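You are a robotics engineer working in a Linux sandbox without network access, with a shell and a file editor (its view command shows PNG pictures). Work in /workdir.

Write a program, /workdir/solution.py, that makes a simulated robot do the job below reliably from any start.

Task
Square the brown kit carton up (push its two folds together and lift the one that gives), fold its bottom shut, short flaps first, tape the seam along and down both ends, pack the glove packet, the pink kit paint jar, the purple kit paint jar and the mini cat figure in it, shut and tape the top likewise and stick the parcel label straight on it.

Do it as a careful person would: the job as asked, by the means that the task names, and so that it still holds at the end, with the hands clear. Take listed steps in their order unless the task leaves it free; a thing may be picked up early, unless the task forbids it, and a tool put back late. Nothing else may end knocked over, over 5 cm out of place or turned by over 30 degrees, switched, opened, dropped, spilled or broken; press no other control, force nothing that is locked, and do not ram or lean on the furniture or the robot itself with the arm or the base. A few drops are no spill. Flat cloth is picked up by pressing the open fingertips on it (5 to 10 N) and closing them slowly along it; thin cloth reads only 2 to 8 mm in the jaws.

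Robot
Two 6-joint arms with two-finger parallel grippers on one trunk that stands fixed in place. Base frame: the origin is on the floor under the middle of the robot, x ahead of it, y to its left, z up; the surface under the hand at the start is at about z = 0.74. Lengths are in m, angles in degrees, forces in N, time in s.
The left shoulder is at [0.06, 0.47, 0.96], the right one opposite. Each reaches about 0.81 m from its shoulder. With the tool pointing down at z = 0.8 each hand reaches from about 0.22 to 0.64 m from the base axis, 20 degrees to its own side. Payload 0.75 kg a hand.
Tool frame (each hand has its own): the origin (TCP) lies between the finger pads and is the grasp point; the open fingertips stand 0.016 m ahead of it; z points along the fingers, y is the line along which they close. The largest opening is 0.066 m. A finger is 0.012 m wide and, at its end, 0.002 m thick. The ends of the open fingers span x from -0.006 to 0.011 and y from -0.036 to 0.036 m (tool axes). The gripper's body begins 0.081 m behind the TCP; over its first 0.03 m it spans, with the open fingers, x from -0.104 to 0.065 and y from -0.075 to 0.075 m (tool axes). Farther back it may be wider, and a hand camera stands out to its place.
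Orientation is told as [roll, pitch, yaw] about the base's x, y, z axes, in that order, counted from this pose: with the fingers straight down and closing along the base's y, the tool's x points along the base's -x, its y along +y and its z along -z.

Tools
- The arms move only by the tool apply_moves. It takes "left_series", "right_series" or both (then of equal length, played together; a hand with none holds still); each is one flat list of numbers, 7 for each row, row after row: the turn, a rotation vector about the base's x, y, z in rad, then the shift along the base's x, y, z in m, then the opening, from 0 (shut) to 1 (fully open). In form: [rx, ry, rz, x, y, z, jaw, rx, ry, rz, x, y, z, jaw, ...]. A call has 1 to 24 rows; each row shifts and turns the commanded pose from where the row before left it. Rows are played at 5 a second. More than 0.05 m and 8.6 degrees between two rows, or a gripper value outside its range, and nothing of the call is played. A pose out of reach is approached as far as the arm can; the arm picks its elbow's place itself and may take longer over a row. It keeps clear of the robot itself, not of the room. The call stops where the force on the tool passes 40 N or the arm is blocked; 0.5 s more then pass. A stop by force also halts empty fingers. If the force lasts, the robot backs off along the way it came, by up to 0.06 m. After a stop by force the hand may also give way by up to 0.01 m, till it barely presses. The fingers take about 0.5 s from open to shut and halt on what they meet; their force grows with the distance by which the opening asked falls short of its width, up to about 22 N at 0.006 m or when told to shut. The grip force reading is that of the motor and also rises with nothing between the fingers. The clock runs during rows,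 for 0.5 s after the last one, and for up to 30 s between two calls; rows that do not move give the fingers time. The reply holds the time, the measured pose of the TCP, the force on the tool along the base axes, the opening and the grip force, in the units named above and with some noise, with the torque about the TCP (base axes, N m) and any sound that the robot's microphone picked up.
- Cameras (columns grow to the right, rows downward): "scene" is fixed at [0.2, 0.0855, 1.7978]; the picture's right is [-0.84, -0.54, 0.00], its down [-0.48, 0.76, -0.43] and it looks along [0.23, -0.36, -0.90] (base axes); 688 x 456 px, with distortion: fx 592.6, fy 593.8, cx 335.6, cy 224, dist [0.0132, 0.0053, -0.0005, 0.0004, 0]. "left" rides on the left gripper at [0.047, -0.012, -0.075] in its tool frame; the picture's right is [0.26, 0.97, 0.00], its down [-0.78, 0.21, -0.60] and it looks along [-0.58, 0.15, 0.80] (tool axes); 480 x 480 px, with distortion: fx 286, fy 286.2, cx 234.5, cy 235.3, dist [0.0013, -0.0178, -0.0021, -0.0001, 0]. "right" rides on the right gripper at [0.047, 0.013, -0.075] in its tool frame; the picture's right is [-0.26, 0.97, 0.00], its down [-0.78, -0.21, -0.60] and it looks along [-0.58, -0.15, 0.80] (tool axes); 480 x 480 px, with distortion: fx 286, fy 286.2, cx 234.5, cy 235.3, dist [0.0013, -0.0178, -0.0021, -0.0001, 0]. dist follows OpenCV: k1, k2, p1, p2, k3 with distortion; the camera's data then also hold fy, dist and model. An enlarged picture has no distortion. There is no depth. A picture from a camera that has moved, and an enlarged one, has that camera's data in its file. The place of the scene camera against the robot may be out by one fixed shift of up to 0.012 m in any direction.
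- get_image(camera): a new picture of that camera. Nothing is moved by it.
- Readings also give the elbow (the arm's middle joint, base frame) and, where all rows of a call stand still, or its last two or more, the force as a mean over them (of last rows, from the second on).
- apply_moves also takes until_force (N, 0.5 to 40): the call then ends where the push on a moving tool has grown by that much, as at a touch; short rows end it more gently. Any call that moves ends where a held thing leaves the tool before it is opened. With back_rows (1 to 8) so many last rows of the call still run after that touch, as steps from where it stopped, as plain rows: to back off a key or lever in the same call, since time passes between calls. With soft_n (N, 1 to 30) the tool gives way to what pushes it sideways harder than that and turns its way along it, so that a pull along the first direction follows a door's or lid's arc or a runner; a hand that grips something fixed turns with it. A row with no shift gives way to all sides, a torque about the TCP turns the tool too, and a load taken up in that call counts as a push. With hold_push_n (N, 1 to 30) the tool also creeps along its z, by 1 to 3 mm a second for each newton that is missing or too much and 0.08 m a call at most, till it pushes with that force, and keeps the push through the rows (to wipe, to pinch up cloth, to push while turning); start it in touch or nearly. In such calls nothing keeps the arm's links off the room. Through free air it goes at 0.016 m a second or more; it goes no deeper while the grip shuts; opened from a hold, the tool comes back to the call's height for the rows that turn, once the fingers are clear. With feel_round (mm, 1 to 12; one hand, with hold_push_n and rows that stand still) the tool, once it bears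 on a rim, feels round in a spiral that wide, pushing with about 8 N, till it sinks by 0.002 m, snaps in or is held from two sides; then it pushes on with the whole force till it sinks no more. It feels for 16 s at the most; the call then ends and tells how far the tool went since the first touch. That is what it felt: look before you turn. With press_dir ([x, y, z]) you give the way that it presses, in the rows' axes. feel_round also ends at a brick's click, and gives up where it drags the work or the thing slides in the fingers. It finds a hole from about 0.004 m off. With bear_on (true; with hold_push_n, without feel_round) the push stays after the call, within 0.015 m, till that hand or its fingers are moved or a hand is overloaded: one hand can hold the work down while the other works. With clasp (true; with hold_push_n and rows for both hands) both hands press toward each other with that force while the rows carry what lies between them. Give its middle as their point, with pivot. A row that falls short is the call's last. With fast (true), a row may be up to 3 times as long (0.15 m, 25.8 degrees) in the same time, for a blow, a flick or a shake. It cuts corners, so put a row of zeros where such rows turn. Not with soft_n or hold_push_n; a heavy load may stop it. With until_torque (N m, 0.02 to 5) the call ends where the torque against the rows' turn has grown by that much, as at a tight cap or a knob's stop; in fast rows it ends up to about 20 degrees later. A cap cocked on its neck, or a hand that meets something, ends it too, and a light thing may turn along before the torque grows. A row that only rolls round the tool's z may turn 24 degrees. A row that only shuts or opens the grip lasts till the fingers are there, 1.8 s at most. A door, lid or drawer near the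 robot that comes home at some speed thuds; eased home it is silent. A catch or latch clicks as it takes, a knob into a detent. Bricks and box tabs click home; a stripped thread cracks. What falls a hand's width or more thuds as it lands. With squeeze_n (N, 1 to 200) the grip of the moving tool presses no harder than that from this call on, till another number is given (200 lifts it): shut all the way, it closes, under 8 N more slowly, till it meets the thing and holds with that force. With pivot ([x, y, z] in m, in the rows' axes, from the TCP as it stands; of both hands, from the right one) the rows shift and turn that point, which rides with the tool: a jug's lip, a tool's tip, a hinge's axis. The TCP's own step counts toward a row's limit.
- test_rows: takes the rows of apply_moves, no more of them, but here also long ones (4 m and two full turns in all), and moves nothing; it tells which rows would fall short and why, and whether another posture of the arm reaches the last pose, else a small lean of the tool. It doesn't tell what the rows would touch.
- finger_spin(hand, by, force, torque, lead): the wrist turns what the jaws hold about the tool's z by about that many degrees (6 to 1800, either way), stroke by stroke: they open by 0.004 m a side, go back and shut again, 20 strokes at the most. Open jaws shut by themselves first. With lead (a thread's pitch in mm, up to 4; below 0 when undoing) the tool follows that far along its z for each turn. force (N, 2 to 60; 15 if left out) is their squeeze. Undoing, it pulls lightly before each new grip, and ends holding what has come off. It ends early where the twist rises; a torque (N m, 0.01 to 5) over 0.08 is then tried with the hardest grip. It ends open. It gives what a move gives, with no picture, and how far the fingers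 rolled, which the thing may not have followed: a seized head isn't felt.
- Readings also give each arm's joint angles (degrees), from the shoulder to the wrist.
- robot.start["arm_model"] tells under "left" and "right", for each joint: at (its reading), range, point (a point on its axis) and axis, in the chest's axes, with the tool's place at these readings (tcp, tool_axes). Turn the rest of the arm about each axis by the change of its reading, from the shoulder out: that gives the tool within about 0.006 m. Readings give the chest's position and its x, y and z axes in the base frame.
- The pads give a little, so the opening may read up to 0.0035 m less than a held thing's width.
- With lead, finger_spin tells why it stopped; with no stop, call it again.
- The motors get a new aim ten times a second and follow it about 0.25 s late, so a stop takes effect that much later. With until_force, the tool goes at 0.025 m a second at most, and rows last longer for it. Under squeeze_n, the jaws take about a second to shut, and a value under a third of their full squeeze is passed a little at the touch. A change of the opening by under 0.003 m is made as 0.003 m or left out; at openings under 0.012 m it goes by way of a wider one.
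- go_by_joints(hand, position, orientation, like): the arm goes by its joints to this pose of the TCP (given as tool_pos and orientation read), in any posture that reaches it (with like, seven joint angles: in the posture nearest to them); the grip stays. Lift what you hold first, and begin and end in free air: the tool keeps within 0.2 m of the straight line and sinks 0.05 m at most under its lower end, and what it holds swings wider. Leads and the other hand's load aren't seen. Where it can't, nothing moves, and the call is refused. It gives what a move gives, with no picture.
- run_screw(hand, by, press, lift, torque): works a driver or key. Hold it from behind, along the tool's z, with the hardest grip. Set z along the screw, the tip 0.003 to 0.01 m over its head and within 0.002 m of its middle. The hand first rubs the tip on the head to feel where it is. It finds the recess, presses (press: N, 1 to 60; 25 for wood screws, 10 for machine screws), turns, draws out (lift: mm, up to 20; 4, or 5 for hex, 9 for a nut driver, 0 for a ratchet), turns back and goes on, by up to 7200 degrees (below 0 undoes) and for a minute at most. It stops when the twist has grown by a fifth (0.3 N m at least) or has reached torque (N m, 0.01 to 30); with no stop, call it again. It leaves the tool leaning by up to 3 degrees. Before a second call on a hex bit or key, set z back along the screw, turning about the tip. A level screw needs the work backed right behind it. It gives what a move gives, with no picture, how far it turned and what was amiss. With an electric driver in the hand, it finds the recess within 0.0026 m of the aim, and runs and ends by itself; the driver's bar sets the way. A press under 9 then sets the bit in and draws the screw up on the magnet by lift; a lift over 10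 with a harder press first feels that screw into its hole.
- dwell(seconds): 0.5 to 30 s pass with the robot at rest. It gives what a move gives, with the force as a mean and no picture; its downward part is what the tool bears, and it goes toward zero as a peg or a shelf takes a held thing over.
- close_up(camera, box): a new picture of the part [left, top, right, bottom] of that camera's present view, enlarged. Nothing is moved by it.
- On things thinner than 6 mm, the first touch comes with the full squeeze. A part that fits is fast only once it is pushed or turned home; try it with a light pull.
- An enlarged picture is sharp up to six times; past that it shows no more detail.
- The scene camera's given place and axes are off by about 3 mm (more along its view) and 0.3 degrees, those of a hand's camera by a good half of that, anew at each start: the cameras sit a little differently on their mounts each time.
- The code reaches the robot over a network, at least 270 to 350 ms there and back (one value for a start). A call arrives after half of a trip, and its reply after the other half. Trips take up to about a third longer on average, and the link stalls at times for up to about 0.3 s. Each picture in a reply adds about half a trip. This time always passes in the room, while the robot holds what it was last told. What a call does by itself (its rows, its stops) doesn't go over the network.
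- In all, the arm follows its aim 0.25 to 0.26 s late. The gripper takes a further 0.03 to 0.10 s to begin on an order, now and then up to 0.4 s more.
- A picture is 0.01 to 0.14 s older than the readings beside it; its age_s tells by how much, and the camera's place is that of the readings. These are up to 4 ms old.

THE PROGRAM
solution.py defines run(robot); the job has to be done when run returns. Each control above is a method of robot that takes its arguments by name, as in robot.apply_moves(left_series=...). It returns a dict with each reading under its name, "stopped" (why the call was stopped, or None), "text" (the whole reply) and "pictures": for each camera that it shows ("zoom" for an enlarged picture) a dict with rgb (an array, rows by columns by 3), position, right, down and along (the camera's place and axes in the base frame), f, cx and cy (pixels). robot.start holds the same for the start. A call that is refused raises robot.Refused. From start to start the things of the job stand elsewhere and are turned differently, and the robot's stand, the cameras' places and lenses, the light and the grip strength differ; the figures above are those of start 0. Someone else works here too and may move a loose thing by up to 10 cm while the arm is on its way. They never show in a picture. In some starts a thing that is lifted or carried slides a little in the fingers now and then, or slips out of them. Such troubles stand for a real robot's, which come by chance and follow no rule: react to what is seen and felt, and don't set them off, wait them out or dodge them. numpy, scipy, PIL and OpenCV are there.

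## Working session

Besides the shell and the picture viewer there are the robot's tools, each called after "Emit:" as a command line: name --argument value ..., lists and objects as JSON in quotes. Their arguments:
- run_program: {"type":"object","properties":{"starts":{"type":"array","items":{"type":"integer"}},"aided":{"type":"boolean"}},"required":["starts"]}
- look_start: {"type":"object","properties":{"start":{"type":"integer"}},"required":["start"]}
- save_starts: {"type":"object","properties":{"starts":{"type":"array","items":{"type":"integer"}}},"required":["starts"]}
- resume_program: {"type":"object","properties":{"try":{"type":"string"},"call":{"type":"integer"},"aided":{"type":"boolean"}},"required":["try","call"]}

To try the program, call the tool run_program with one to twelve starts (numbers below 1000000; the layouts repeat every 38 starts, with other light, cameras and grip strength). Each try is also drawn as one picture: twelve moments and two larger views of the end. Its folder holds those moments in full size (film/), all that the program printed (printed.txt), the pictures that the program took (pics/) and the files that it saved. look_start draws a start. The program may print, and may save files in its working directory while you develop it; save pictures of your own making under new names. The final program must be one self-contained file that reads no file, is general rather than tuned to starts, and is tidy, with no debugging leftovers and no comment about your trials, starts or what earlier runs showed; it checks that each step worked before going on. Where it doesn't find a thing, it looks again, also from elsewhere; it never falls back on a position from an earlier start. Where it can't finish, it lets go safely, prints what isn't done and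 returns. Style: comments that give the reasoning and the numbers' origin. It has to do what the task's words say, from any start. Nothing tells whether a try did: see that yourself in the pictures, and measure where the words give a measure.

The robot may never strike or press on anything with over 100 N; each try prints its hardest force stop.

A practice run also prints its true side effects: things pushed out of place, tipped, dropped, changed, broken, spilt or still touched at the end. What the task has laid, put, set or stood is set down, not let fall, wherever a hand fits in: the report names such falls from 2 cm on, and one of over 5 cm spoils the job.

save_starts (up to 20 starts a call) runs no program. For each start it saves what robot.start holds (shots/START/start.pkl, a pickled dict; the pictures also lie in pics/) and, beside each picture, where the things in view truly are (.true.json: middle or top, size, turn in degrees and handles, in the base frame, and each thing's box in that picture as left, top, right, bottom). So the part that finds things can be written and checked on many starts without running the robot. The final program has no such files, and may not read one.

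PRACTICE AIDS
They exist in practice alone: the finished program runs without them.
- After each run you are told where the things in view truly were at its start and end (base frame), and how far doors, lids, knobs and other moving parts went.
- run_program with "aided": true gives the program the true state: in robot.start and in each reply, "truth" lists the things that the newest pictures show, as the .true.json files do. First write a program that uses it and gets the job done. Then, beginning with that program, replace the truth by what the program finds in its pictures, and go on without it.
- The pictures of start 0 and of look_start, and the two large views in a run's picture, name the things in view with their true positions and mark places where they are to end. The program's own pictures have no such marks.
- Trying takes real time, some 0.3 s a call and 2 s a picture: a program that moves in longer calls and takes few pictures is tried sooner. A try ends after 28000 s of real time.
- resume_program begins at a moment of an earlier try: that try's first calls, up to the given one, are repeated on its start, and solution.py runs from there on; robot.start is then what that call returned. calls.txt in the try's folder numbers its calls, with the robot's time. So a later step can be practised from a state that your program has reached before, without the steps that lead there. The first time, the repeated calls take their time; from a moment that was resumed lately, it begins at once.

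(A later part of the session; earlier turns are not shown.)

Emit:
run_program --starts '[31,30,14,114,116,119,123,127,136,142,147,150]' --aided true

```text
start 31: the program ran to its end; ended at 772 s after 379 calls; force stops 0; side effects: none; picture: runs/122_start31/film.png
truly, at the start (base frame, m): brown kit carton middle [0.386, -0.28, 0.742], turned -61.0 degrees; glove packet middle [0.331, -0.059, 0.753], turned -159.0 degrees; brown kit carton inside top [0.347, -0.301, 0.818], turned -61.0 degrees; kit paint jar middle [0.467, 0.012, 0.765], turned 171.0 degrees; kit paint jar middle [0.323, 0.225, 0.765], turned -114.0 degrees; mini cat figure middle [0.49, -0.06, 0.778], turned -172.0 degrees; parcel label middle [0.427, 0.132, 0.815], turned -81.0 degrees; brown kit carton left bottom flap middle [0.295, -0.289, 0.748], turned to 0.0 degrees (shut 90.0, open 0.0); brown kit carton front bottom flap middle [0.308, -0.322, 0.742], turned to 0.0 degrees (shut 90.0, open 0.0); brown kit carton left wall middle [0.369, -0.249, 0.748], turned to 2.0 degrees (shut 90.0, open 0.0); brown kit carton back bottom flap middle [0.379, -0.454, 0.751], turned to 0.0 degrees (shut 90.0, open 0.0); brown kit carton left top flap middle [0.444, -0.208, 0.748], turned to 0.0 degrees (shut 90.0, open 0.0); brown kit carton back wall middle [0.458, -0.411, 0.751], turned to 178.0 degrees (shut 90.0, open 0.0); brown kit carton front top flap middle [0.464, -0.237, 0.742], turned to 0.0 degrees (shut 90.0, open 0.0); brown kit carton back top flap middle [0.536, -0.369, 0.751], turned to 0.0 degrees (shut 90.0, open 0.0); label feeder middle [0.453, 0.136, 0.777], turned -81.0 degrees
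truly, at the end (base frame, m): brown kit carton middle [0.386, -0.28, 0.742], turned -61.0 degrees; glove packet middle [0.331, -0.059, 0.753], turned -159.0 degrees; brown kit carton inside top [0.347, -0.301, 0.818], turned -61.0 degrees; kit paint jar middle [0.411, 0.321, 0.765], turned 30.0 degrees; kit paint jar middle [0.326, 0.319, 0.765], turned -112.0 degrees; mini cat figure middle [0.485, -0.065, 0.778], turned 176.0 degrees; parcel label middle [0.427, 0.132, 0.815], turned -81.0 degrees; brown kit carton back bottom flap middle [0.379, -0.454, 0.751], turned to 0.0 degrees (shut 90.0, open 0.0); brown kit carton front bottom flap middle [0.308, -0.322, 0.742], turned to 0.0 degrees (shut 90.0, open 0.0); brown kit carton left bottom flap middle [0.295, -0.289, 0.748], turned to 0.0 degrees (shut 90.0, open 0.0); brown kit carton back wall middle [0.458, -0.411, 0.751], turned to 178.0 degrees (shut 90.0, open 0.0); label feeder middle [0.453, 0.136, 0.777], turned -81.0 degrees; brown kit carton left wall middle [0.369, -0.249, 0.748], turned to 2.0 degrees (shut 90.0, open 0.0); brown kit carton back top flap middle [0.536, -0.369, 0.751], turned to 0.0 degrees (shut 90.0, open 0.0); brown kit carton front top flap middle [0.464, -0.237, 0.742], turned to 0.0 degrees (shut 90.0, open 0.0); brown kit carton left top flap middle [0.444, -0.208, 0.748], turned to 0.0 degrees (shut 90.0, open 0.0)
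truly, parts that move: brown kit carton left bottom flap turns from 90 (shut) to 0 (open) degrees: 0 at the start, 0 to 0 on the way, 0 at the end; brown kit carton front bottom flap turns from 90 (shut) to 0 (open) degrees: 0 at the start, 0 to 0 on the way, 0 at the end; brown kit carton left wall turns from 90 (shut) to 0 (open) degrees: 2 at the start, 2 to 2 on the way, 2 at the end; brown kit carton back bottom flap turns from 90 (shut) to 0 (open) degrees: 0 at the start, 0 to 0 on the way, 0 at the end; brown kit carton left top flap turns from 90 (shut) to 0 (open) degrees: 0 at the start, 0 to 0 on the way, 0 at the end; brown kit carton back wall turns from 90 (shut) to 0 (open) degrees: 178 at the start, 178 to 178 on the way, 178 at the end; brown kit carton front top flap turns from 90 (shut) to 0 (open) degrees: 0 at the start, 0 to 0 on the way, 0 at the end; brown kit carton back top flap turns from 90 (shut) to 0 (open) degrees: 0 at the start, 0 to 0 on the way, 0 at the end

start 30: the program ran to its end; ended at 1976 s after 1086 calls; force stops 0; side effects: none; picture: runs/122_start30/film.png
truly, at the start (base frame, m): brown kit carton middle [0.443, -0.301, 0.742], turned -104.0 degrees; glove packet middle [0.321, 0.128, 0.753], turned -11.0 degrees; brown kit carton inside top [0.4, -0.29, 0.818], turned -104.0 degrees; kit paint jar middle [0.33, -0.113, 0.765], turned -42.0 degrees; kit paint jar middle [0.531, 0.176, 0.765], turned -106.0 degrees; mini cat figure middle [0.515, -0.133, 0.778], turned -91.0 degrees; parcel label middle [0.474, 0.006, 0.815], turned -58.0 degrees; label feeder middle [0.496, 0.02, 0.777], turned -58.0 degrees; brown kit carton back wall middle [0.405, -0.446, 0.751], turned to 178.0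 degrees (shut 90.0, open 0.0); brown kit carton left wall middle [0.452, -0.267, 0.748], turned to 2.0 degrees (shut 90.0, open 0.0); brown kit carton back bottom flap middle [0.319, -0.424, 0.751], turned to 0.0 degrees (shut 90.0, open 0.0); brown kit carton front bottom flap middle [0.357, -0.278, 0.742], turned to 0.0 degrees (shut 90.0, open 0.0); brown kit carton left bottom flap middle [0.369, -0.245, 0.748], turned to 0.0 degrees (shut 90.0, open 0.0); brown kit carton back top flap middle [0.491, -0.468, 0.751], turned to 0.0 degrees (shut 90.0, open 0.0); brown kit carton front top flap middle [0.529, -0.323, 0.742], turned to 0.0 degrees (shut 90.0, open 0.0); brown kit carton left top flap middle [0.534, -0.288, 0.748], turned to 0.0 degrees (shut 90.0, open 0.0)
truly, at the end (base frame, m): brown kit carton middle [0.298, -0.159, 0.792], turned 119.0 degrees; mini cat figure middle [0.369, -0.123, 0.782], turned 117.0 degrees; parcel label middle [0.385, -0.108, 0.845], turned -158.0 degrees; label feeder middle [0.417, 0.189, 0.777], turned -63.0 degrees; brown kit carton left top flap middle [0.398, -0.185, 0.837], turned to 93.0 degrees (shut 90.0, open 0.0); brown kit carton front top flap middle [0.332, -0.14, 0.843], turned to 90.2 degrees (shut 90.0, open 0.0); brown kit carton left wall middle [0.418, -0.217, 0.792], turned to 87.4 degrees (shut 90.0, open 0.0); brown kit carton right wall middle [0.311, -0.021, 0.792], turned to 87.4 degrees (shut 90.0, open 0.0); brown kit carton right top flap middle [0.33, -0.054, 0.839], turned to 90.1 degrees (shut 90.0, open 0.0); brown kit carton back top flap middle [0.397, -0.098, 0.843], turned to 90.3 degrees (shut 90.0, open 0.0); brown kit carton back wall middle [0.43, -0.079, 0.792], turned to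 92.6 degrees (shut 90.0, open 0.0)
truly, parts that move: brown kit carton back wall turns from 90 (shut) to 0 (open) degrees: 178 at the start, 45 to 178 on the way, 92.6 at the end; brown kit carton left wall turns from 90 (shut) to 0 (open) degrees: 2 at the start, 2 to 135 on the way, 87.4 at the end; brown kit carton back bottom flap turns from 90 (shut) to 0 (open) degrees: 0 at the start, -7.9 to 90.4 on the way, 90 at the end; brown kit carton front bottom flap turns from 90 (shut) to 0 (open) degrees: 0 at the start, -1 to 90.5 on the way, 90 at the end; brown kit carton left bottom flap turns from 90 (shut) to 0 (open) degrees: 0 at the start, 0 to 159.9 on the way, 93.5 at the end; brown kit carton back top flap turns from 90 (shut) to 0 (open) degrees: 0 at the start, -99.4 to 90.4 on the way, 90.3 at the end; brown kit carton front top flap turns from 90 (shut) to 0 (open) degrees: 0 at the start, -99.7 to 90.4 on the way, 90.2 at the end; brown kit carton left top flap turns from 90 (shut) to 0 (open) degrees: 0 at the start, -2.1 to 153.9 on the way, 93 at the end

start 14: the program ran to its end; ended at 1885 s after 1032 calls; force stops 0; side effects: none; picture: runs/122_start14/film.png
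truly, at the start (base frame, m): brown kit carton middle [0.474, -0.205, 0.742], turned -90.0 degrees; glove packet middle [0.331, -0.039, 0.753], turned 128.0 degrees; brown kit carton inside top [0.429, -0.205, 0.818], turned -90.0 degrees; kit paint jar middle [0.524, -0.02, 0.765], turned -102.0 degrees; kit paint jar middle [0.45, 0.169, 0.765], turned 29.0 degrees; mini cat figure middle [0.309, 0.1, 0.778], turned 25.0 degrees; parcel label middle [0.594, 0.095, 0.815], turned -90.0 degrees; brown kit carton left bottom flap middle [0.389, -0.17, 0.748], turned to 0.0 degrees (shut 90.0, open 0.0); brown kit carton front bottom flap middle [0.385, -0.205, 0.742], turned to 0.0 degrees (shut 90.0, open 0.0); label feeder middle [0.62, 0.095, 0.777], turned -90.0 degrees; brown kit carton left wall middle [0.474, -0.17, 0.748], turned to 2.0 degrees (shut 90.0, open 0.0); brown kit carton back bottom flap middle [0.385, -0.355, 0.751], turned to 0.0 degrees (shut 90.0, open 0.0); brown kit carton right bottom flap middle [0.389, -0.39, 0.744], turned to -0.0 degrees (shut 90.0, open 0.0); brown kit carton left top flap middle [0.559, -0.17, 0.748], turned to 0.0 degrees (shut 90.0, open 0.0); brown kit carton back wall middle [0.474, -0.355, 0.751], turned to 178.0 degrees (shut 90.0, open 0.0); brown kit carton front top flap middle [0.563, -0.205, 0.742], turned to 0.0 degrees (shut 90.0, open 0.0)
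truly, at the end (base frame, m): brown kit carton middle [0.307, -0.17, 0.792], turned 123.0 degrees; mini cat figure middle [0.376, -0.126, 0.782], turned 118.0 degrees; parcel label middle [0.395, -0.108, 0.845], turned -147.0 degrees; brown kit carton right wall middle [0.308, -0.031, 0.792], turned to 87.4 degrees (shut 90.0, open 0.0); brown kit carton right top flap middle [0.331, -0.062, 0.837], turned to 93.9 degrees (shut 90.0, open 0.0); brown kit carton back top flap middle [0.4, -0.101, 0.843], turned to 90.4 degrees (shut 90.0, open 0.0); red tape gun middle [0.492, -0.627, 0.769], turned 13.0 degrees
truly, parts that move: brown kit carton left bottom flap turns from 90 (shut) to 0 (open) degrees: 0 at the start, 0 to 150.7 on the way, 89.7 at the end; brown kit carton front bottom flap turns from 90 (shut) to 0 (open) degrees: 0 at the start, -2.2 to 90.4 on the way, 90 at the end; brown kit carton left wall turns from 90 (shut) to 0 (open) degrees: 2 at the start, 2 to 135 on the way, 87.4 at the end; brown kit carton back bottom flap turns from 90 (shut) to 0 (open) degrees: 0 at the start, -11.1 to 90.4 on the way, 90 at the end; brown kit carton right bottom flap turns from 90 (shut) to 0 (open) degrees: -0 at the start, -0 to 154.3 on the way, 89.7 at the end; brown kit carton left top flap turns from 90 (shut) to 0 (open) degrees: 0 at the start, -2.1 to 151.4 on the way, 90.8 at the end; brown kit carton back wall turns from 90 (shut) to 0 (open) degrees: 178 at the start, 45 to 178 on the way, 92.6 at the end; brown kit carton front top flap turns from 90 (shut) to 0 (open) degrees: 0 at the start, -101.9 to 90.3 on the way, 90.2 at the end

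start 114: the program ran to its end; ended at 1991 s after 1088 calls; force stops 0; side effects: none; picture: runs/122_start114/film.png
truly, at the start (base frame, m): brown kit carton middle [0.394, -0.225, 0.742], turned -93.0 degrees; glove packet middle [0.366, 0.15, 0.753], turned -45.0 degrees; brown kit carton inside top [0.349, -0.222, 0.818], turned -93.0 degrees; kit paint jar middle [0.597, -0.104, 0.765], turned -164.0 degrees; kit paint jar middle [0.449, 0.024, 0.765], turned -121.0 degrees; mini cat figure middle [0.365, -0.004, 0.778], turned 121.0 degrees; parcel label middle [0.599, 0.048, 0.815], turned -102.0 degrees; brown kit carton back top flap middle [0.474, -0.379, 0.751], turned to 0.0 degrees (shut 90.0, open 0.0); brown kit carton back wall middle [0.386, -0.374, 0.751], turned to 178.0 degrees (shut 90.0, open 0.0); brown kit carton left bottom flap middle [0.311, -0.185, 0.748], turned to 0.0 degrees (shut 90.0, open 0.0); brown kit carton left wall middle [0.396, -0.19, 0.748], turned to 2.0 degrees (shut 90.0, open 0.0); label feeder middle [0.624, 0.043, 0.777], turned -102.0 degrees; brown kit carton back bottom flap middle [0.297, -0.369, 0.751], turned to 0.0 degrees (shut 90.0, open 0.0); brown kit carton front top flap middle [0.483, -0.23, 0.742], turned to 0.0 degrees (shut 90.0, open 0.0); brown kit carton left top flap middle [0.481, -0.194, 0.748], turned to 0.0 degrees (shut 90.0, open 0.0); brown kit carton front bottom flap middle [0.305, -0.22, 0.742], turned to 0.0 degrees (shut 90.0, open 0.0)
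truly, at the end (base frame, m): brown kit carton middle [0.282, -0.156, 0.792], turned 116.0 degrees; mini cat figure middle [0.348, -0.122, 0.782], turned -62.0 degrees; parcel label middle [0.377, -0.109, 0.845], turned -155.0 degrees; brown kit carton left top flap middle [0.38, -0.186, 0.837], turned to 93.3 degrees (shut 90.0, open 0.0); brown kit carton left wall middle [0.399, -0.22, 0.792], turned to 87.4 degrees (shut 90.0, open 0.0); brown kit carton front top flap middle [0.316, -0.139, 0.843], turned to 90.3 degrees (shut 90.0, open 0.0); red tape gun middle [0.42, -0.589, 0.769], turned 14.0 degrees; brown kit carton right wall middle [0.301, -0.019, 0.792], turned to 87.4 degrees (shut 90.0, open 0.0); brown kit carton right top flap middle [0.319, -0.052, 0.838], turned to 91.9 degrees (shut 90.0, open 0.0); brown kit carton back top flap middle [0.383, -0.099, 0.843], turned to 90.4 degrees (shut 90.0, open 0.0); brown kit carton back wall middle [0.417, -0.083, 0.792], turned to 92.6 degrees (shut 90.0, open 0.0)
truly, parts that move: brown kit carton back top flap turns from 90 (shut) to 0 (open) degrees: 0 at the start, -99.2 to 90.4 on the way, 90.4 at the end; brown kit carton back wall turns from 90 (shut) to 0 (open) degrees: 178 at the start, 45 to 178 on the way, 92.6 at the end; brown kit carton left bottom flap turns from 90 (shut) to 0 (open) degrees: 0 at the start, -0.1 to 147.7 on the way, 89.7 at the end; brown kit carton left wall turns from 90 (shut) to 0 (open) degrees: 2 at the start, 2 to 135 on the way, 87.4 at the end; brown kit carton back bottom flap turns from 90 (shut) to 0 (open) degrees: 0 at the start, -6.7 to 90.4 on the way, 90 at the end; brown kit carton front top flap turns from 90 (shut) to 0 (open) degrees: 0 at the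 start, -102.9 to 90.4 on the way, 90.3 at the end; brown kit carton left top flap turns from 90 (shut) to 0 (open) degrees: 0 at the start, -1.1 to 154.3 on the way, 93.3 at the end; brown kit carton front bottom flap turns from 90 (shut) to 0 (open) degrees: 0 at the start, -0.8 to 90.4 on the way, 90 at the end

start 116: the program ran to its end; ended at 1729 s after 968 calls; force stops 0; side effects: none; picture: runs/122_start116/film.png
truly, at the start (base frame, m): brown kit carton middle [0.441, -0.138, 0.742], turned -67.0 degrees; glove packet middle [0.371, 0.073, 0.753], turned -167.0 degrees; brown kit carton inside top [0.4, -0.156, 0.818], turned -67.0 degrees; kit paint jar middle [0.451, 0.357, 0.765], turned 67.0 degrees; kit paint jar middle [0.526, 0.165, 0.765], turned 108.0 degrees; mini cat figure middle [0.541, 0.087, 0.778], turned 166.0 degrees; parcel label middle [0.653, 0.187, 0.815], turned -104.0 degrees; brown kit carton left bottom flap middle [0.349, -0.139, 0.748], turned to 0.0 degrees (shut 90.0, open 0.0); brown kit carton front bottom flap middle [0.359, -0.173, 0.742], turned to 0.0 degrees (shut 90.0, open 0.0); brown kit carton left wall middle [0.427, -0.106, 0.748], turned to 2.0 degrees (shut 90.0, open 0.0); brown kit carton back bottom flap middle [0.418, -0.311, 0.751], turned to 0.0 degrees (shut 90.0, open 0.0); brown kit carton left top flap middle [0.505, -0.072, 0.748], turned to 0.0 degrees (shut 90.0, open 0.0); brown kit carton back wall middle [0.5, -0.276, 0.751], turned to 178.0 degrees (shut 90.0, open 0.0); brown kit carton front top flap middle [0.523, -0.103, 0.742], turned to 0.0 degrees (shut 90.0, open 0.0); brown kit carton back top flap middle [0.582, -0.241, 0.751], turned to 0.0 degrees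 (shut 90.0, open 0.0)
truly, at the end (base frame, m): brown kit carton middle [0.294, -0.157, 0.792], turned 115.0 degrees; mini cat figure middle [0.363, -0.127, 0.782], turned 117.0 degrees; parcel label middle [0.393, -0.107, 0.845], turned -155.0 degrees; brown kit carton left top flap middle [0.392, -0.19, 0.835], turned to 96.0 degrees (shut 90.0, open 0.0); brown kit carton left wall middle [0.409, -0.224, 0.792], turned to 87.4 degrees (shut 90.0, open 0.0); brown kit carton front top flap middle [0.329, -0.142, 0.843], turned to 90.4 degrees (shut 90.0, open 0.0); red tape gun middle [0.495, -0.552, 0.769], turned 10.0 degrees; brown kit carton right wall middle [0.316, -0.021, 0.792], turned to 87.4 degrees (shut 90.0, open 0.0); brown kit carton right top flap middle [0.333, -0.055, 0.836], turned to 94.8 degrees (shut 90.0, open 0.0); brown kit carton back top flap middle [0.396, -0.104, 0.843], turned to 90.4 degrees (shut 90.0, open 0.0); brown kit carton back wall middle [0.431, -0.088, 0.792], turned to 92.6 degrees (shut 90.0, open 0.0)
truly, parts that move: brown kit carton left bottom flap turns from 90 (shut) to 0 (open) degrees: 0 at the start, 0 to 150.4 on the way, 89.7 at the end; brown kit carton front bottom flap turns from 90 (shut) to 0 (open) degrees: 0 at the start, -3.7 to 90.4 on the way, 90 at the end; brown kit carton left wall turns from 90 (shut) to 0 (open) degrees: 2 at the start, 2 to 135 on the way, 87.4 at the end; brown kit carton back bottom flap turns from 90 (shut) to 0 (open) degrees: 0 at the start, -9.3 to 90.4 on the way, 90 at the end; brown kit carton left top flap turns from 90 (shut) to 0 (open) degrees: 0 at the start, -2.9 to 159.1 on the way, 96 at the end; brown kit carton back wall turns from 90 (shut) to 0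 (open) degrees: 178 at the start, 45 to 178 on the way, 92.6 at the end; brown kit carton front top flap turns from 90 (shut) to 0 (open) degrees: 0 at the start, -99.9 to 90.5 on the way, 90.4 at the end; brown kit carton back top flap turns from 90 (shut) to 0 (open) degrees: 0 at the start, -102.3 to 90.5 on the way, 90.4 at the end

start 119: the program ran to its end; ended at 1742 s after 954 calls; force stops 0; side effects: none; picture: runs/122_start119/film.png
truly, at the start (base frame, m): brown kit carton middle [0.424, -0.156, 0.742], turned -90.0 degrees; glove packet middle [0.295, 0.053, 0.753], turned 60.0 degrees; brown kit carton inside top [0.379, -0.155, 0.818], turned -90.0 degrees; kit paint jar middle [0.433, 0.094, 0.765], turned -130.0 degrees; kit paint jar middle [0.581, -0.019, 0.765], turned 121.0 degrees; mini cat figure middle [0.489, 0.275, 0.778], turned 71.0 degrees; parcel label middle [0.6, 0.133, 0.815], turned -95.0 degrees; brown kit carton back bottom flap middle [0.335, -0.305, 0.751], turned to 0.0 degrees (shut 90.0, open 0.0); brown kit carton back wall middle [0.424, -0.305, 0.751], turned to 178.0 degrees (shut 90.0, open 0.0); brown kit carton front bottom flap middle [0.335, -0.155, 0.742], turned to 0.0 degrees (shut 90.0, open 0.0); brown kit carton left bottom flap middle [0.339, -0.12, 0.748], turned to 0.0 degrees (shut 90.0, open 0.0); brown kit carton left wall middle [0.424, -0.12, 0.748], turned to 2.0 degrees (shut 90.0, open 0.0); brown kit carton back top flap middle [0.512, -0.306, 0.751], turned to 0.0 degrees (shut 90.0, open 0.0); brown kit carton front top flap middle [0.513, -0.156, 0.742], turned to 0.0 degrees (shut 90.0, open 0.0); brown kit carton left top flap middle [0.509, -0.121, 0.748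], turned to 0.0 degrees (shut 90.0, open 0.0); label feeder middle [0.626, 0.131, 0.777], turned -95.0 degrees
truly, at the end (base frame, m): brown kit carton middle [0.301, -0.149, 0.792], turned 117.0 degrees; mini cat figure middle [0.373, -0.115, 0.782], turned 111.0 degrees; parcel label middle [0.395, -0.1, 0.845], turned -154.0 degrees; brown kit carton left top flap middle [0.401, -0.178, 0.839], turned to 90.0 degrees (shut 90.0, open 0.0); brown kit carton left wall middle [0.419, -0.211, 0.792], turned to 87.4 degrees (shut 90.0, open 0.0); brown kit carton front top flap middle [0.335, -0.132, 0.843], turned to 90.2 degrees (shut 90.0, open 0.0); brown kit carton right wall middle [0.317, -0.012, 0.792], turned to 87.4 degrees (shut 90.0, open 0.0); brown kit carton right top flap middle [0.336, -0.045, 0.839], turned to 90.0 degrees (shut 90.0, open 0.0); red tape gun middle [0.489, -0.604, 0.769], turned 25.0 degrees; brown kit carton back top flap middle [0.401, -0.091, 0.843], turned to 90.3 degrees (shut 90.0, open 0.0); brown kit carton back wall middle [0.435, -0.074, 0.792], turned to 92.6 degrees (shut 90.0, open 0.0)
truly, parts that move: brown kit carton back bottom flap turns from 90 (shut) to 0 (open) degrees: 0 at the start, -7.3 to 90.4 on the way, 90 at the end; brown kit carton back wall turns from 90 (shut) to 0 (open) degrees: 178 at the start, 45 to 178 on the way, 92.6 at the end; brown kit carton front bottom flap turns from 90 (shut) to 0 (open) degrees: 0 at the start, -0.7 to 90.4 on the way, 90 at the end; brown kit carton left bottom flap turns from 90 (shut) to 0 (open) degrees: 0 at the start, 0 to 156.2 on the way, 91.3 at the end; brown kit carton left wall turns from 90 (shut) to 0 (open) degrees: 2 at the start, 2 to 135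 on the way, 87.4 at the end; brown kit carton back top flap turns from 90 (shut) to 0 (open) degrees: 0 at the start, -99.7 to 90.3 on the way, 90.3 at the end; brown kit carton front top flap turns from 90 (shut) to 0 (open) degrees: 0 at the start, -101.1 to 90.3 on the way, 90.2 at the end; brown kit carton left top flap turns from 90 (shut) to 0 (open) degrees: 0 at the start, -0.8 to 158.6 on the way, 90 at the end

start 123: the program ran to its end; ended at 1880 s after 1021 calls; force stops 0; side effects: none; picture: runs/122_start123/film.png
truly, at the start (base frame, m): brown kit carton middle [0.443, -0.163, 0.742], turned -105.0 degrees; glove packet middle [0.293, 0.053, 0.753], turned -111.0 degrees; brown kit carton inside top [0.4, -0.151, 0.818], turned -105.0 degrees; kit paint jar middle [0.363, 0.148, 0.765], turned 179.0 degrees; kit paint jar middle [0.454, 0.163, 0.765], turned -75.0 degrees; mini cat figure middle [0.407, 0.045, 0.778], turned 51.0 degrees; parcel label middle [0.558, 0.132, 0.815], turned -62.0 degrees; brown kit carton left bottom flap middle [0.37, -0.107, 0.748], turned to 0.0 degrees (shut 90.0, open 0.0); brown kit carton front bottom flap middle [0.357, -0.14, 0.742], turned to 0.0 degrees (shut 90.0, open 0.0); brown kit carton left wall middle [0.452, -0.129, 0.748], turned to 2.0 degrees (shut 90.0, open 0.0); brown kit carton back bottom flap middle [0.318, -0.285, 0.751], turned to 0.0 degrees (shut 90.0, open 0.0); label feeder middle [0.581, 0.144, 0.777], turned -62.0 degrees; brown kit carton back wall middle [0.404, -0.308, 0.751], turned to 178.0 degrees (shut 90.0, open 0.0); brown kit carton left top flap middle [0.534, -0.151, 0.748], turned to 0.0 degrees (shut 90.0, open 0.0); brown kit carton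 front top flap middle [0.528, -0.186, 0.742], turned to 0.0 degrees (shut 90.0, open 0.0); brown kit carton back top flap middle [0.49, -0.331, 0.751], turned to 0.0 degrees (shut 90.0, open 0.0)
truly, at the end (base frame, m): brown kit carton middle [0.289, -0.141, 0.792], turned 113.0 degrees; mini cat figure middle [0.363, -0.107, 0.782], turned 117.0 degrees; parcel label middle [0.386, -0.098, 0.845], turned -158.0 degrees; brown kit carton left top flap middle [0.386, -0.176, 0.837], turned to 93.7 degrees (shut 90.0, open 0.0); brown kit carton left wall middle [0.402, -0.21, 0.792], turned to 87.4 degrees (shut 90.0, open 0.0); brown kit carton front top flap middle [0.324, -0.126, 0.843], turned to 90.3 degrees (shut 90.0, open 0.0); red tape gun middle [0.489, -0.535, 0.769], turned 37.0 degrees; brown kit carton back top flap middle [0.392, -0.09, 0.843], turned to 90.4 degrees (shut 90.0, open 0.0); brown kit carton right top flap middle [0.33, -0.04, 0.838], turned to 92.1 degrees (shut 90.0, open 0.0); label feeder middle [0.581, 0.144, 0.777], turned -62.0 degrees; brown kit carton back wall middle [0.427, -0.074, 0.792], turned to 92.6 degrees (shut 90.0, open 0.0)
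truly, parts that move: brown kit carton left bottom flap turns from 90 (shut) to 0 (open) degrees: 0 at the start, 0 to 152.9 on the way, 89.7 at the end; brown kit carton front bottom flap turns from 90 (shut) to 0 (open) degrees: 0 at the start, -0.9 to 90.4 on the way, 90 at the end; brown kit carton left wall turns from 90 (shut) to 0 (open) degrees: 2 at the start, 2 to 135 on the way, 87.4 at the end; brown kit carton back bottom flap turns from 90 (shut) to 0 (open) degrees: 0 at the start, -7.3 to 90.5 on the way, 90 at the end; brown kit carton back wall turns from 90 (shut) to 0 (open) degrees: 178 at the start, 45 to 178 on the way, 92.6 at the end; brown kit carton left top flap turns from 90 (shut) to 0 (open) degrees: 0 at the start, -2.8 to 155 on the way, 93.7 at the end; brown kit carton front top flap turns from 90 (shut) to 0 (open) degrees: 0 at the start, -99.9 to 90.4 on the way, 90.3 at the end; brown kit carton back top flap turns from 90 (shut) to 0 (open) degrees: 0 at the start, -100.2 to 90.4 on the way, 90.4 at the end

start 127: the program ran to its end; ended at 1837 s after 1017 calls; force stops 0; side effects: none; picture: runs/122_start127/film.png
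truly, at the start (base frame, m): glove packet middle [0.431, 0.08, 0.753], turned -43.0 degrees; brown kit carton inside top [0.411, -0.137, 0.818], turned -112.0 degrees; kit paint jar middle [0.597, 0.017, 0.765], turned 12.0 degrees; kit paint jar middle [0.448, 0.176, 0.765], turned -86.0 degrees; mini cat figure middle [0.32, -0.01, 0.778], turned 138.0 degrees; parcel label middle [0.561, 0.196, 0.815], turned -84.0 degrees; brown kit carton front bottom flap middle [0.37, -0.12, 0.742], turned to 0.0 degrees (shut 90.0, open 0.0); brown kit carton back bottom flap middle [0.313, -0.259, 0.751], turned to 0.0 degrees (shut 90.0, open 0.0); brown kit carton left bottom flap middle [0.387, -0.089, 0.748], turned to 0.0 degrees (shut 90.0, open 0.0); brown kit carton back wall middle [0.395, -0.293, 0.751], turned to 178.0 degrees (shut 90.0, open 0.0); brown kit carton left wall middle [0.466, -0.122, 0.748], turned to 2.0 degrees (shut 90.0, open 0.0); label feeder middle [0.587, 0.199, 0.777], turned -84.0 degrees; brown kit carton left top flap middle [0.544, -0.154, 0.748], turned to 0.0 degrees (shut 90.0, open 0.0); brown kit carton front top flap middle [0.535, -0.188, 0.742], turned to 0.0 degrees (shut 90.0, open 0.0); brown kit carton back top flap middle [0.477, -0.327, 0.751], turned to 0.0 degrees (shut 90.0, open 0.0)
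truly, at the end (base frame, m): brown kit carton middle [0.294, -0.155, 0.792], turned 112.0 degrees; mini cat figure middle [0.37, -0.128, 0.782], turned -63.0 degrees; parcel label middle [0.395, -0.113, 0.845], turned -159.0 degrees; brown kit carton left top flap middle [0.39, -0.193, 0.839], turned to 91.0 degrees (shut 90.0, open 0.0); brown kit carton left wall middle [0.406, -0.228, 0.792], turned to 87.5 degrees (shut 90.0, open 0.0); brown kit carton front top flap middle [0.329, -0.141, 0.843], turned to 90.3 degrees (shut 90.0, open 0.0); brown kit carton right wall middle [0.323, -0.02, 0.792], turned to 87.5 degrees (shut 90.0, open 0.0); brown kit carton right top flap middle [0.338, -0.055, 0.839], turned to 90.2 degrees (shut 90.0, open 0.0); brown kit carton back top flap middle [0.399, -0.106, 0.843], turned to 90.3 degrees (shut 90.0, open 0.0); label feeder middle [0.587, 0.199, 0.777], turned -84.0 degrees; red tape gun middle [0.579, -0.519, 0.769], turned 12.0 degrees; brown kit carton back wall middle [0.434, -0.092, 0.792], turned to 92.5 degrees (shut 90.0, open 0.0)
truly, parts that move: brown kit carton front bottom flap turns from 90 (shut) to 0 (open) degrees: 0 at the start, -1.3 to 90.4 on the way, 90 at the end; brown kit carton back bottom flap turns from 90 (shut) to 0 (open) degrees: 0 at the start, -7.6 to 90.4 on the way, 90 at the end; brown kit carton left bottom flap turns from 90 (shut) to 0 (open) degrees: 0 at the start, 0 to 148.1 on the way, 89.7 at the end; brown kit carton back wall turns from 90 (shut) to 0 (open) degrees: 178 at the start, 45 to 178 on the way, 92.5 at the end; brown kit carton left wall turns from 90 (shut) to 0 (open) degrees: 2 at the start, 2 to 135 on the way, 87.5 at the end; brown kit carton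 left top flap turns from 90 (shut) to 0 (open) degrees: 0 at the start, -1.7 to 152 on the way, 91 at the end; brown kit carton front top flap turns from 90 (shut) to 0 (open) degrees: 0 at the start, -100 to 90.4 on the way, 90.3 at the end; brown kit carton back top flap turns from 90 (shut) to 0 (open) degrees: 0 at the start, -99.1 to 90.4 on the way, 90.3 at the end

start 136: the program ran to its end; ended at 1780 s after 1020 calls; force stops 0; side effects: none; picture: runs/122_start136/film.png
truly, at the start (base frame, m): brown kit carton middle [0.429, -0.134, 0.742], turned -65.0 degrees; glove packet middle [0.333, 0.192, 0.753], turned -41.0 degrees; brown kit carton inside top [0.388, -0.154, 0.818], turned -65.0 degrees; kit paint jar middle [0.489, 0.203, 0.765], turned 27.0 degrees; kit paint jar middle [0.426, 0.076, 0.765], turned 73.0 degrees; mini cat figure middle [0.353, 0.372, 0.778], turned 6.0 degrees; parcel label middle [0.609, 0.17, 0.815], turned -116.0 degrees; brown kit carton left bottom flap middle [0.337, -0.139, 0.748], turned to 0.0 degrees (shut 90.0, open 0.0); brown kit carton front bottom flap middle [0.349, -0.173, 0.742], turned to 0.0 degrees (shut 90.0, open 0.0); brown kit carton left wall middle [0.414, -0.103, 0.748], turned to 2.0 degrees (shut 90.0, open 0.0); brown kit carton left top flap middle [0.49, -0.066, 0.748], turned to 0.0 degrees (shut 90.0, open 0.0); brown kit carton front top flap middle [0.509, -0.096, 0.742], turned to 0.0 degrees (shut 90.0, open 0.0); brown kit carton back bottom flap middle [0.413, -0.308, 0.751], turned to 0.0 degrees (shut 90.0, open 0.0); brown kit carton back wall middle [0.493, -0.27, 0.751], turned to 178.0 degrees (shut 90.0, open 0.0)
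truly, at the end (base frame, m): brown kit carton middle [0.302, -0.166, 0.792], turned 123.0 degrees; mini cat figure middle [0.366, -0.131, 0.782], turned 130.0 degrees; parcel label middle [0.392, -0.108, 0.845], turned -148.0 degrees; red tape gun middle [0.439, -0.508, 0.769], turned 22.0 degrees; brown kit carton left top flap middle [0.404, -0.185, 0.837], turned to 92.9 degrees (shut 90.0, open 0.0); brown kit carton front top flap middle [0.334, -0.146, 0.843], turned to 90.3 degrees (shut 90.0, open 0.0); brown kit carton left wall middle [0.426, -0.216, 0.792], turned to 87.4 degrees (shut 90.0, open 0.0); brown kit carton right wall middle [0.304, -0.028, 0.792], turned to 87.4 degrees (shut 90.0, open 0.0); brown kit carton right top flap middle [0.326, -0.059, 0.839], turned to 90.2 degrees (shut 90.0, open 0.0); brown kit carton back top flap middle [0.396, -0.098, 0.843], turned to 90.3 degrees (shut 90.0, open 0.0); brown kit carton back wall middle [0.428, -0.078, 0.792], turned to 92.6 degrees (shut 90.0, open 0.0)
truly, parts that move: brown kit carton left bottom flap turns from 90 (shut) to 0 (open) degrees: 0 at the start, -0.1 to 154.7 on the way, 89.9 at the end; brown kit carton front bottom flap turns from 90 (shut) to 0 (open) degrees: 0 at the start, -1.8 to 90.4 on the way, 90 at the end; brown kit carton left wall turns from 90 (shut) to 0 (open) degrees: 2 at the start, 2 to 135 on the way, 87.4 at the end; brown kit carton left top flap turns from 90 (shut) to 0 (open) degrees: 0 at the start, -2.2 to 155.3 on the way, 92.9 at the end; brown kit carton front top flap turns from 90 (shut) to 0 (open) degrees: 0 at the start, -104.6 to 90.4 on the way, 90.3 at the end; brown kit carton back bottom flap turns from 90 (shut) to 0 (open) degrees: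 0 at the start, -7.2 to 90.4 on the way, 90 at the end; brown kit carton back wall turns from 90 (shut) to 0 (open) degrees: 178 at the start, 45 to 178 on the way, 92.6 at the end; brown kit carton back top flap turns from 90 (shut) to 0 (open) degrees: 0 at the start, -101.2 to 90.4 on the way, 90.3 at the end

start 142: the program ran to its end; ended at 1893 s after 1043 calls; force stops 0; side effects: none; picture: runs/122_start142/film.png
truly, at the start (base frame, m): brown kit carton middle [0.383, -0.104, 0.742], turned -55.0 degrees; glove packet middle [0.408, 0.203, 0.753], turned 128.0 degrees; brown kit carton inside top [0.346, -0.129, 0.818], turned -55.0 degrees; kit paint jar middle [0.544, 0.03, 0.765], turned -161.0 degrees; kit paint jar middle [0.431, 0.341, 0.765], turned -88.0 degrees; mini cat figure middle [0.505, 0.353, 0.778], turned -16.0 degrees; parcel label middle [0.512, 0.186, 0.815], turned -96.0 degrees; brown kit carton left wall middle [0.363, -0.075, 0.748], turned to 2.0 degrees (shut 90.0, open 0.0); brown kit carton left bottom flap middle [0.293, -0.123, 0.748], turned to 0.0 degrees (shut 90.0, open 0.0); brown kit carton front bottom flap middle [0.31, -0.154, 0.742], turned to 0.0 degrees (shut 90.0, open 0.0); brown kit carton left top flap middle [0.433, -0.027, 0.748], turned to 0.0 degrees (shut 90.0, open 0.0); brown kit carton front top flap middle [0.456, -0.054, 0.742], turned to 0.0 degrees (shut 90.0, open 0.0); brown kit carton back wall middle [0.468, -0.227, 0.751], turned to 178.0 degrees (shut 90.0, open 0.0); brown kit carton back bottom flap middle [0.395, -0.278, 0.751], turned to 0.0 degrees (shut 90.0, open 0.0); brown kit carton back top flap middle [0.541, -0.177, 0.751], turned to 0.0 degrees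 (shut 90.0, open 0.0); label feeder middle [0.538, 0.183, 0.777], turned -96.0 degrees
truly, at the end (base frame, m): brown kit carton middle [0.294, -0.156, 0.792], turned 118.0 degrees; mini cat figure middle [0.361, -0.117, 0.782], turned 117.0 degrees; parcel label middle [0.392, -0.101, 0.845], turned -151.0 degrees; red tape gun middle [0.444, -0.433, 0.769], turned 14.0 degrees; brown kit carton left top flap middle [0.394, -0.182, 0.838], turned to 91.5 degrees (shut 90.0, open 0.0); brown kit carton left wall middle [0.414, -0.214, 0.792], turned to 87.5 degrees (shut 90.0, open 0.0); brown kit carton front top flap middle [0.328, -0.137, 0.843], turned to 90.2 degrees (shut 90.0, open 0.0); brown kit carton right wall middle [0.307, -0.018, 0.792], turned to 87.5 degrees (shut 90.0, open 0.0); brown kit carton right top flap middle [0.326, -0.051, 0.839], turned to 90.9 degrees (shut 90.0, open 0.0); label feeder middle [0.537, 0.183, 0.777], turned -96.0 degrees; brown kit carton back top flap middle [0.392, -0.095, 0.843], turned to 90.4 degrees (shut 90.0, open 0.0); brown kit carton back wall middle [0.426, -0.077, 0.792], turned to 92.5 degrees (shut 90.0, open 0.0)
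truly, parts that move: brown kit carton left wall turns from 90 (shut) to 0 (open) degrees: 2 at the start, 2 to 135 on the way, 87.5 at the end; brown kit carton left bottom flap turns from 90 (shut) to 0 (open) degrees: 0 at the start, 0 to 156.3 on the way, 91.4 at the end; brown kit carton front bottom flap turns from 90 (shut) to 0 (open) degrees: 0 at the start, -1.2 to 90.4 on the way, 90 at the end; brown kit carton left top flap turns from 90 (shut) to 0 (open) degrees: 0 at the start, -2.9 to 153.4 on the way, 91.5 at the end; brown kit carton front top flap turns from 90 (shut) to 0 (open) degrees: 0 at the start, -98.2 to 90.4 on the way, 90.2 at the end; brown kit carton back wall turns from 90 (shut) to 0 (open) degrees: 178 at the start, 45 to 178 on the way, 92.5 at the end; brown kit carton back bottom flap turns from 90 (shut) to 0 (open) degrees: 0 at the start, -9.5 to 90.4 on the way, 90 at the end; brown kit carton back top flap turns from 90 (shut) to 0 (open) degrees: 0 at the start, -102.7 to 90.4 on the way, 90.4 at the end

start 147: the program ran to its end; ended at 2067 s after 1171 calls; force stops 0; side effects: none; picture: runs/122_start147/film.png
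truly, at the start (base frame, m): brown kit carton middle [0.371, -0.231, 0.742], turned -91.0 degrees; glove packet middle [0.427, -0.017, 0.753], turned -95.0 degrees; brown kit carton inside top [0.326, -0.23, 0.818], turned -91.0 degrees; kit paint jar middle [0.592, -0.11, 0.765], turned -27.0 degrees; kit paint jar middle [0.315, 0.116, 0.765], turned -82.0 degrees; mini cat figure middle [0.393, 0.172, 0.778], turned -75.0 degrees; parcel label middle [0.544, 0.045, 0.815], turned -90.0 degrees; brown kit carton left wall middle [0.371, -0.196, 0.748], turned to 2.0 degrees (shut 90.0, open 0.0); brown kit carton left top flap middle [0.456, -0.197, 0.748], turned to 0.0 degrees (shut 90.0, open 0.0); brown kit carton front top flap middle [0.459, -0.232, 0.742], turned to 0.0 degrees (shut 90.0, open 0.0); brown kit carton left bottom flap middle [0.286, -0.194, 0.748], turned to 0.0 degrees (shut 90.0, open 0.0); brown kit carton back wall middle [0.369, -0.381, 0.751], turned to 178.0 degrees (shut 90.0, open 0.0); brown kit carton front bottom flap middle [0.282, -0.23, 0.742], turned to 0.0 degrees (shut 90.0, open 0.0); brown kit carton back top flap middle [0.458, -0.382, 0.751], turned to 0.0 degrees (shut 90.0, open 0.0); brown kit carton back bottom flap middle [0.28, -0.379, 0.751], turned to 0.0 degrees (shut 90.0, open 0.0); leaflet middle [0.763, -0.33, 0.873], turned -90.0 degrees
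truly, at the end (base frame, m): brown kit carton middle [0.291, -0.147, 0.792], turned 111.0 degrees; mini cat figure middle [0.371, -0.122, 0.782], turned -67.0 degrees; parcel label middle [0.392, -0.108, 0.846], turned -161.0 degrees; brown kit carton left top flap middle [0.387, -0.186, 0.838], turned to 92.1 degrees (shut 90.0, open 0.0); brown kit carton left wall middle [0.402, -0.221, 0.792], turned to 87.9 degrees (shut 90.0, open 0.0); brown kit carton front top flap middle [0.326, -0.133, 0.843], turned to 90.3 degrees (shut 90.0, open 0.0); brown kit carton right wall middle [0.321, -0.013, 0.792], turned to 87.9 degrees (shut 90.0, open 0.0); brown kit carton right top flap middle [0.336, -0.048, 0.839], turned to 90.6 degrees (shut 90.0, open 0.0); brown kit carton back top flap middle [0.396, -0.1, 0.843], turned to 90.3 degrees (shut 90.0, open 0.0); red tape gun middle [0.449, -0.682, 0.769], turned 13.0 degrees; brown kit carton back wall middle [0.432, -0.087, 0.792], turned to 92.1 degrees (shut 90.0, open 0.0); label feeder middle [0.571, 0.08, 0.777], turned -92.0 degrees
truly, parts that move: brown kit carton left wall turns from 90 (shut) to 0 (open) degrees: 2 at the start, 2 to 135 on the way, 87.9 at the end; brown kit carton left top flap turns from 90 (shut) to 0 (open) degrees: 0 at the start, -2.6 to 156.2 on the way, 92.1 at the end; brown kit carton front top flap turns from 90 (shut) to 0 (open) degrees: 0 at the start, -99.8 to 90.4 on the way, 90.3 at the end; brown kit carton left bottom flap turns from 90 (shut) to 0 (open) degrees: 0 at the start, -0.5 to 154.9 on the way, 90.5 at the end; brown kit carton back wall turns from 90 (shut) to 0 (open) degrees: 178 at the start, 45 to 178 on the way, 92.1 at the end; brown kit carton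 front bottom flap turns from 90 (shut) to 0 (open) degrees: 0 at the start, -1.5 to 90.7 on the way, 90 at the end; brown kit carton back top flap turns from 90 (shut) to 0 (open) degrees: 0 at the start, -99 to 90.4 on the way, 90.3 at the end; brown kit carton back bottom flap turns from 90 (shut) to 0 (open) degrees: 0 at the start, -10.4 to 90.5 on the way, 90 at the end

start 150: the program ran to its end; ended at 1795 s after 1023 calls; force stops 0; side effects: none; picture: runs/122_start150/film.png
truly, at the start (base frame, m): brown kit carton middle [0.421, -0.123, 0.742], turned -95.0 degrees; glove packet middle [0.367, 0.214, 0.753], turned 125.0 degrees; brown kit carton inside top [0.376, -0.12, 0.818], turned -95.0 degrees; kit paint jar middle [0.462, 0.388, 0.765], turned -38.0 degrees; kit paint jar middle [0.478, 0.063, 0.765], turned -57.0 degrees; mini cat figure middle [0.366, 0.07, 0.778], turned -58.0 degrees; parcel label middle [0.649, 0.135, 0.815], turned -84.0 degrees; brown kit carton left wall middle [0.423, -0.088, 0.748], turned to 2.0 degrees (shut 90.0, open 0.0); brown kit carton front bottom flap middle [0.332, -0.116, 0.742], turned to 0.0 degrees (shut 90.0, open 0.0); brown kit carton left bottom flap middle [0.339, -0.082, 0.748], turned to 0.0 degrees (shut 90.0, open 0.0); brown kit carton back wall middle [0.409, -0.273, 0.751], turned to 178.0 degrees (shut 90.0, open 0.0); brown kit carton back bottom flap middle [0.32, -0.266, 0.751], turned to 0.0 degrees (shut 90.0, open 0.0); brown kit carton left top flap middle [0.508, -0.095, 0.748], turned to 0.0 degrees (shut 90.0, open 0.0); brown kit carton front top flap middle [0.509, -0.13, 0.742], turned to 0.0 degrees (shut 90.0, open 0.0); brown kit carton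 back top flap middle [0.497, -0.28, 0.751], turned to 0.0 degrees (shut 90.0, open 0.0); label feeder middle [0.675, 0.138, 0.777], turned -84.0 degrees
truly, at the end (base frame, m): brown kit carton middle [0.293, -0.146, 0.792], turned 117.0 degrees; mini cat figure middle [0.367, -0.106, 0.782], turned 119.0 degrees; parcel label middle [0.389, -0.098, 0.845], turned -154.0 degrees; brown kit carton left top flap middle [0.392, -0.174, 0.839], turned to 90.6 degrees (shut 90.0, open 0.0); brown kit carton left wall middle [0.41, -0.208, 0.792], turned to 87.4 degrees (shut 90.0, open 0.0); brown kit carton front top flap middle [0.327, -0.129, 0.843], turned to 90.3 degrees (shut 90.0, open 0.0); brown kit carton right wall middle [0.309, -0.008, 0.792], turned to 87.4 degrees (shut 90.0, open 0.0); brown kit carton right top flap middle [0.327, -0.041, 0.835], turned to 96.6 degrees (shut 90.0, open 0.0); brown kit carton back top flap middle [0.392, -0.088, 0.843], turned to 90.4 degrees (shut 90.0, open 0.0); red tape gun middle [0.579, -0.558, 0.769], turned 25.0 degrees; brown kit carton back wall middle [0.426, -0.07, 0.792], turned to 92.6 degrees (shut 90.0, open 0.0)
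truly, parts that move: brown kit carton left wall turns from 90 (shut) to 0 (open) degrees: 2 at the start, 2 to 135 on the way, 87.4 at the end; brown kit carton front bottom flap turns from 90 (shut) to 0 (open) degrees: 0 at the start, -0.8 to 90.4 on the way, 90 at the end; brown kit carton left bottom flap turns from 90 (shut) to 0 (open) degrees: 0 at the start, 0 to 150.4 on the way, 89.7 at the end; brown kit carton back wall turns from 90 (shut) to 0 (open) degrees: 178 at the start, 45 to 178 on the way, 92.6 at the end; brown kit carton back bottom flap turns from 90 (shut) to 0 (open) degrees: 0 at the start, -10.2 to 90.4 on the way, 90 at the end; brown kit carton left top flap turns from 90 (shut) to 0 (open) degrees: 0 at the start, -1.7 to 155.1 on the way, 90.6 at the end; brown kit carton front top flap turns from 90 (shut) to 0 (open) degrees: 0 at the start, -104.5 to 90.4 on the way, 90.3 at the end; brown kit carton back top flap turns from 90 (shut) to 0 (open) degrees: 0 at the start, -99.4 to 90.5 on the way, 90.4 at the end
```

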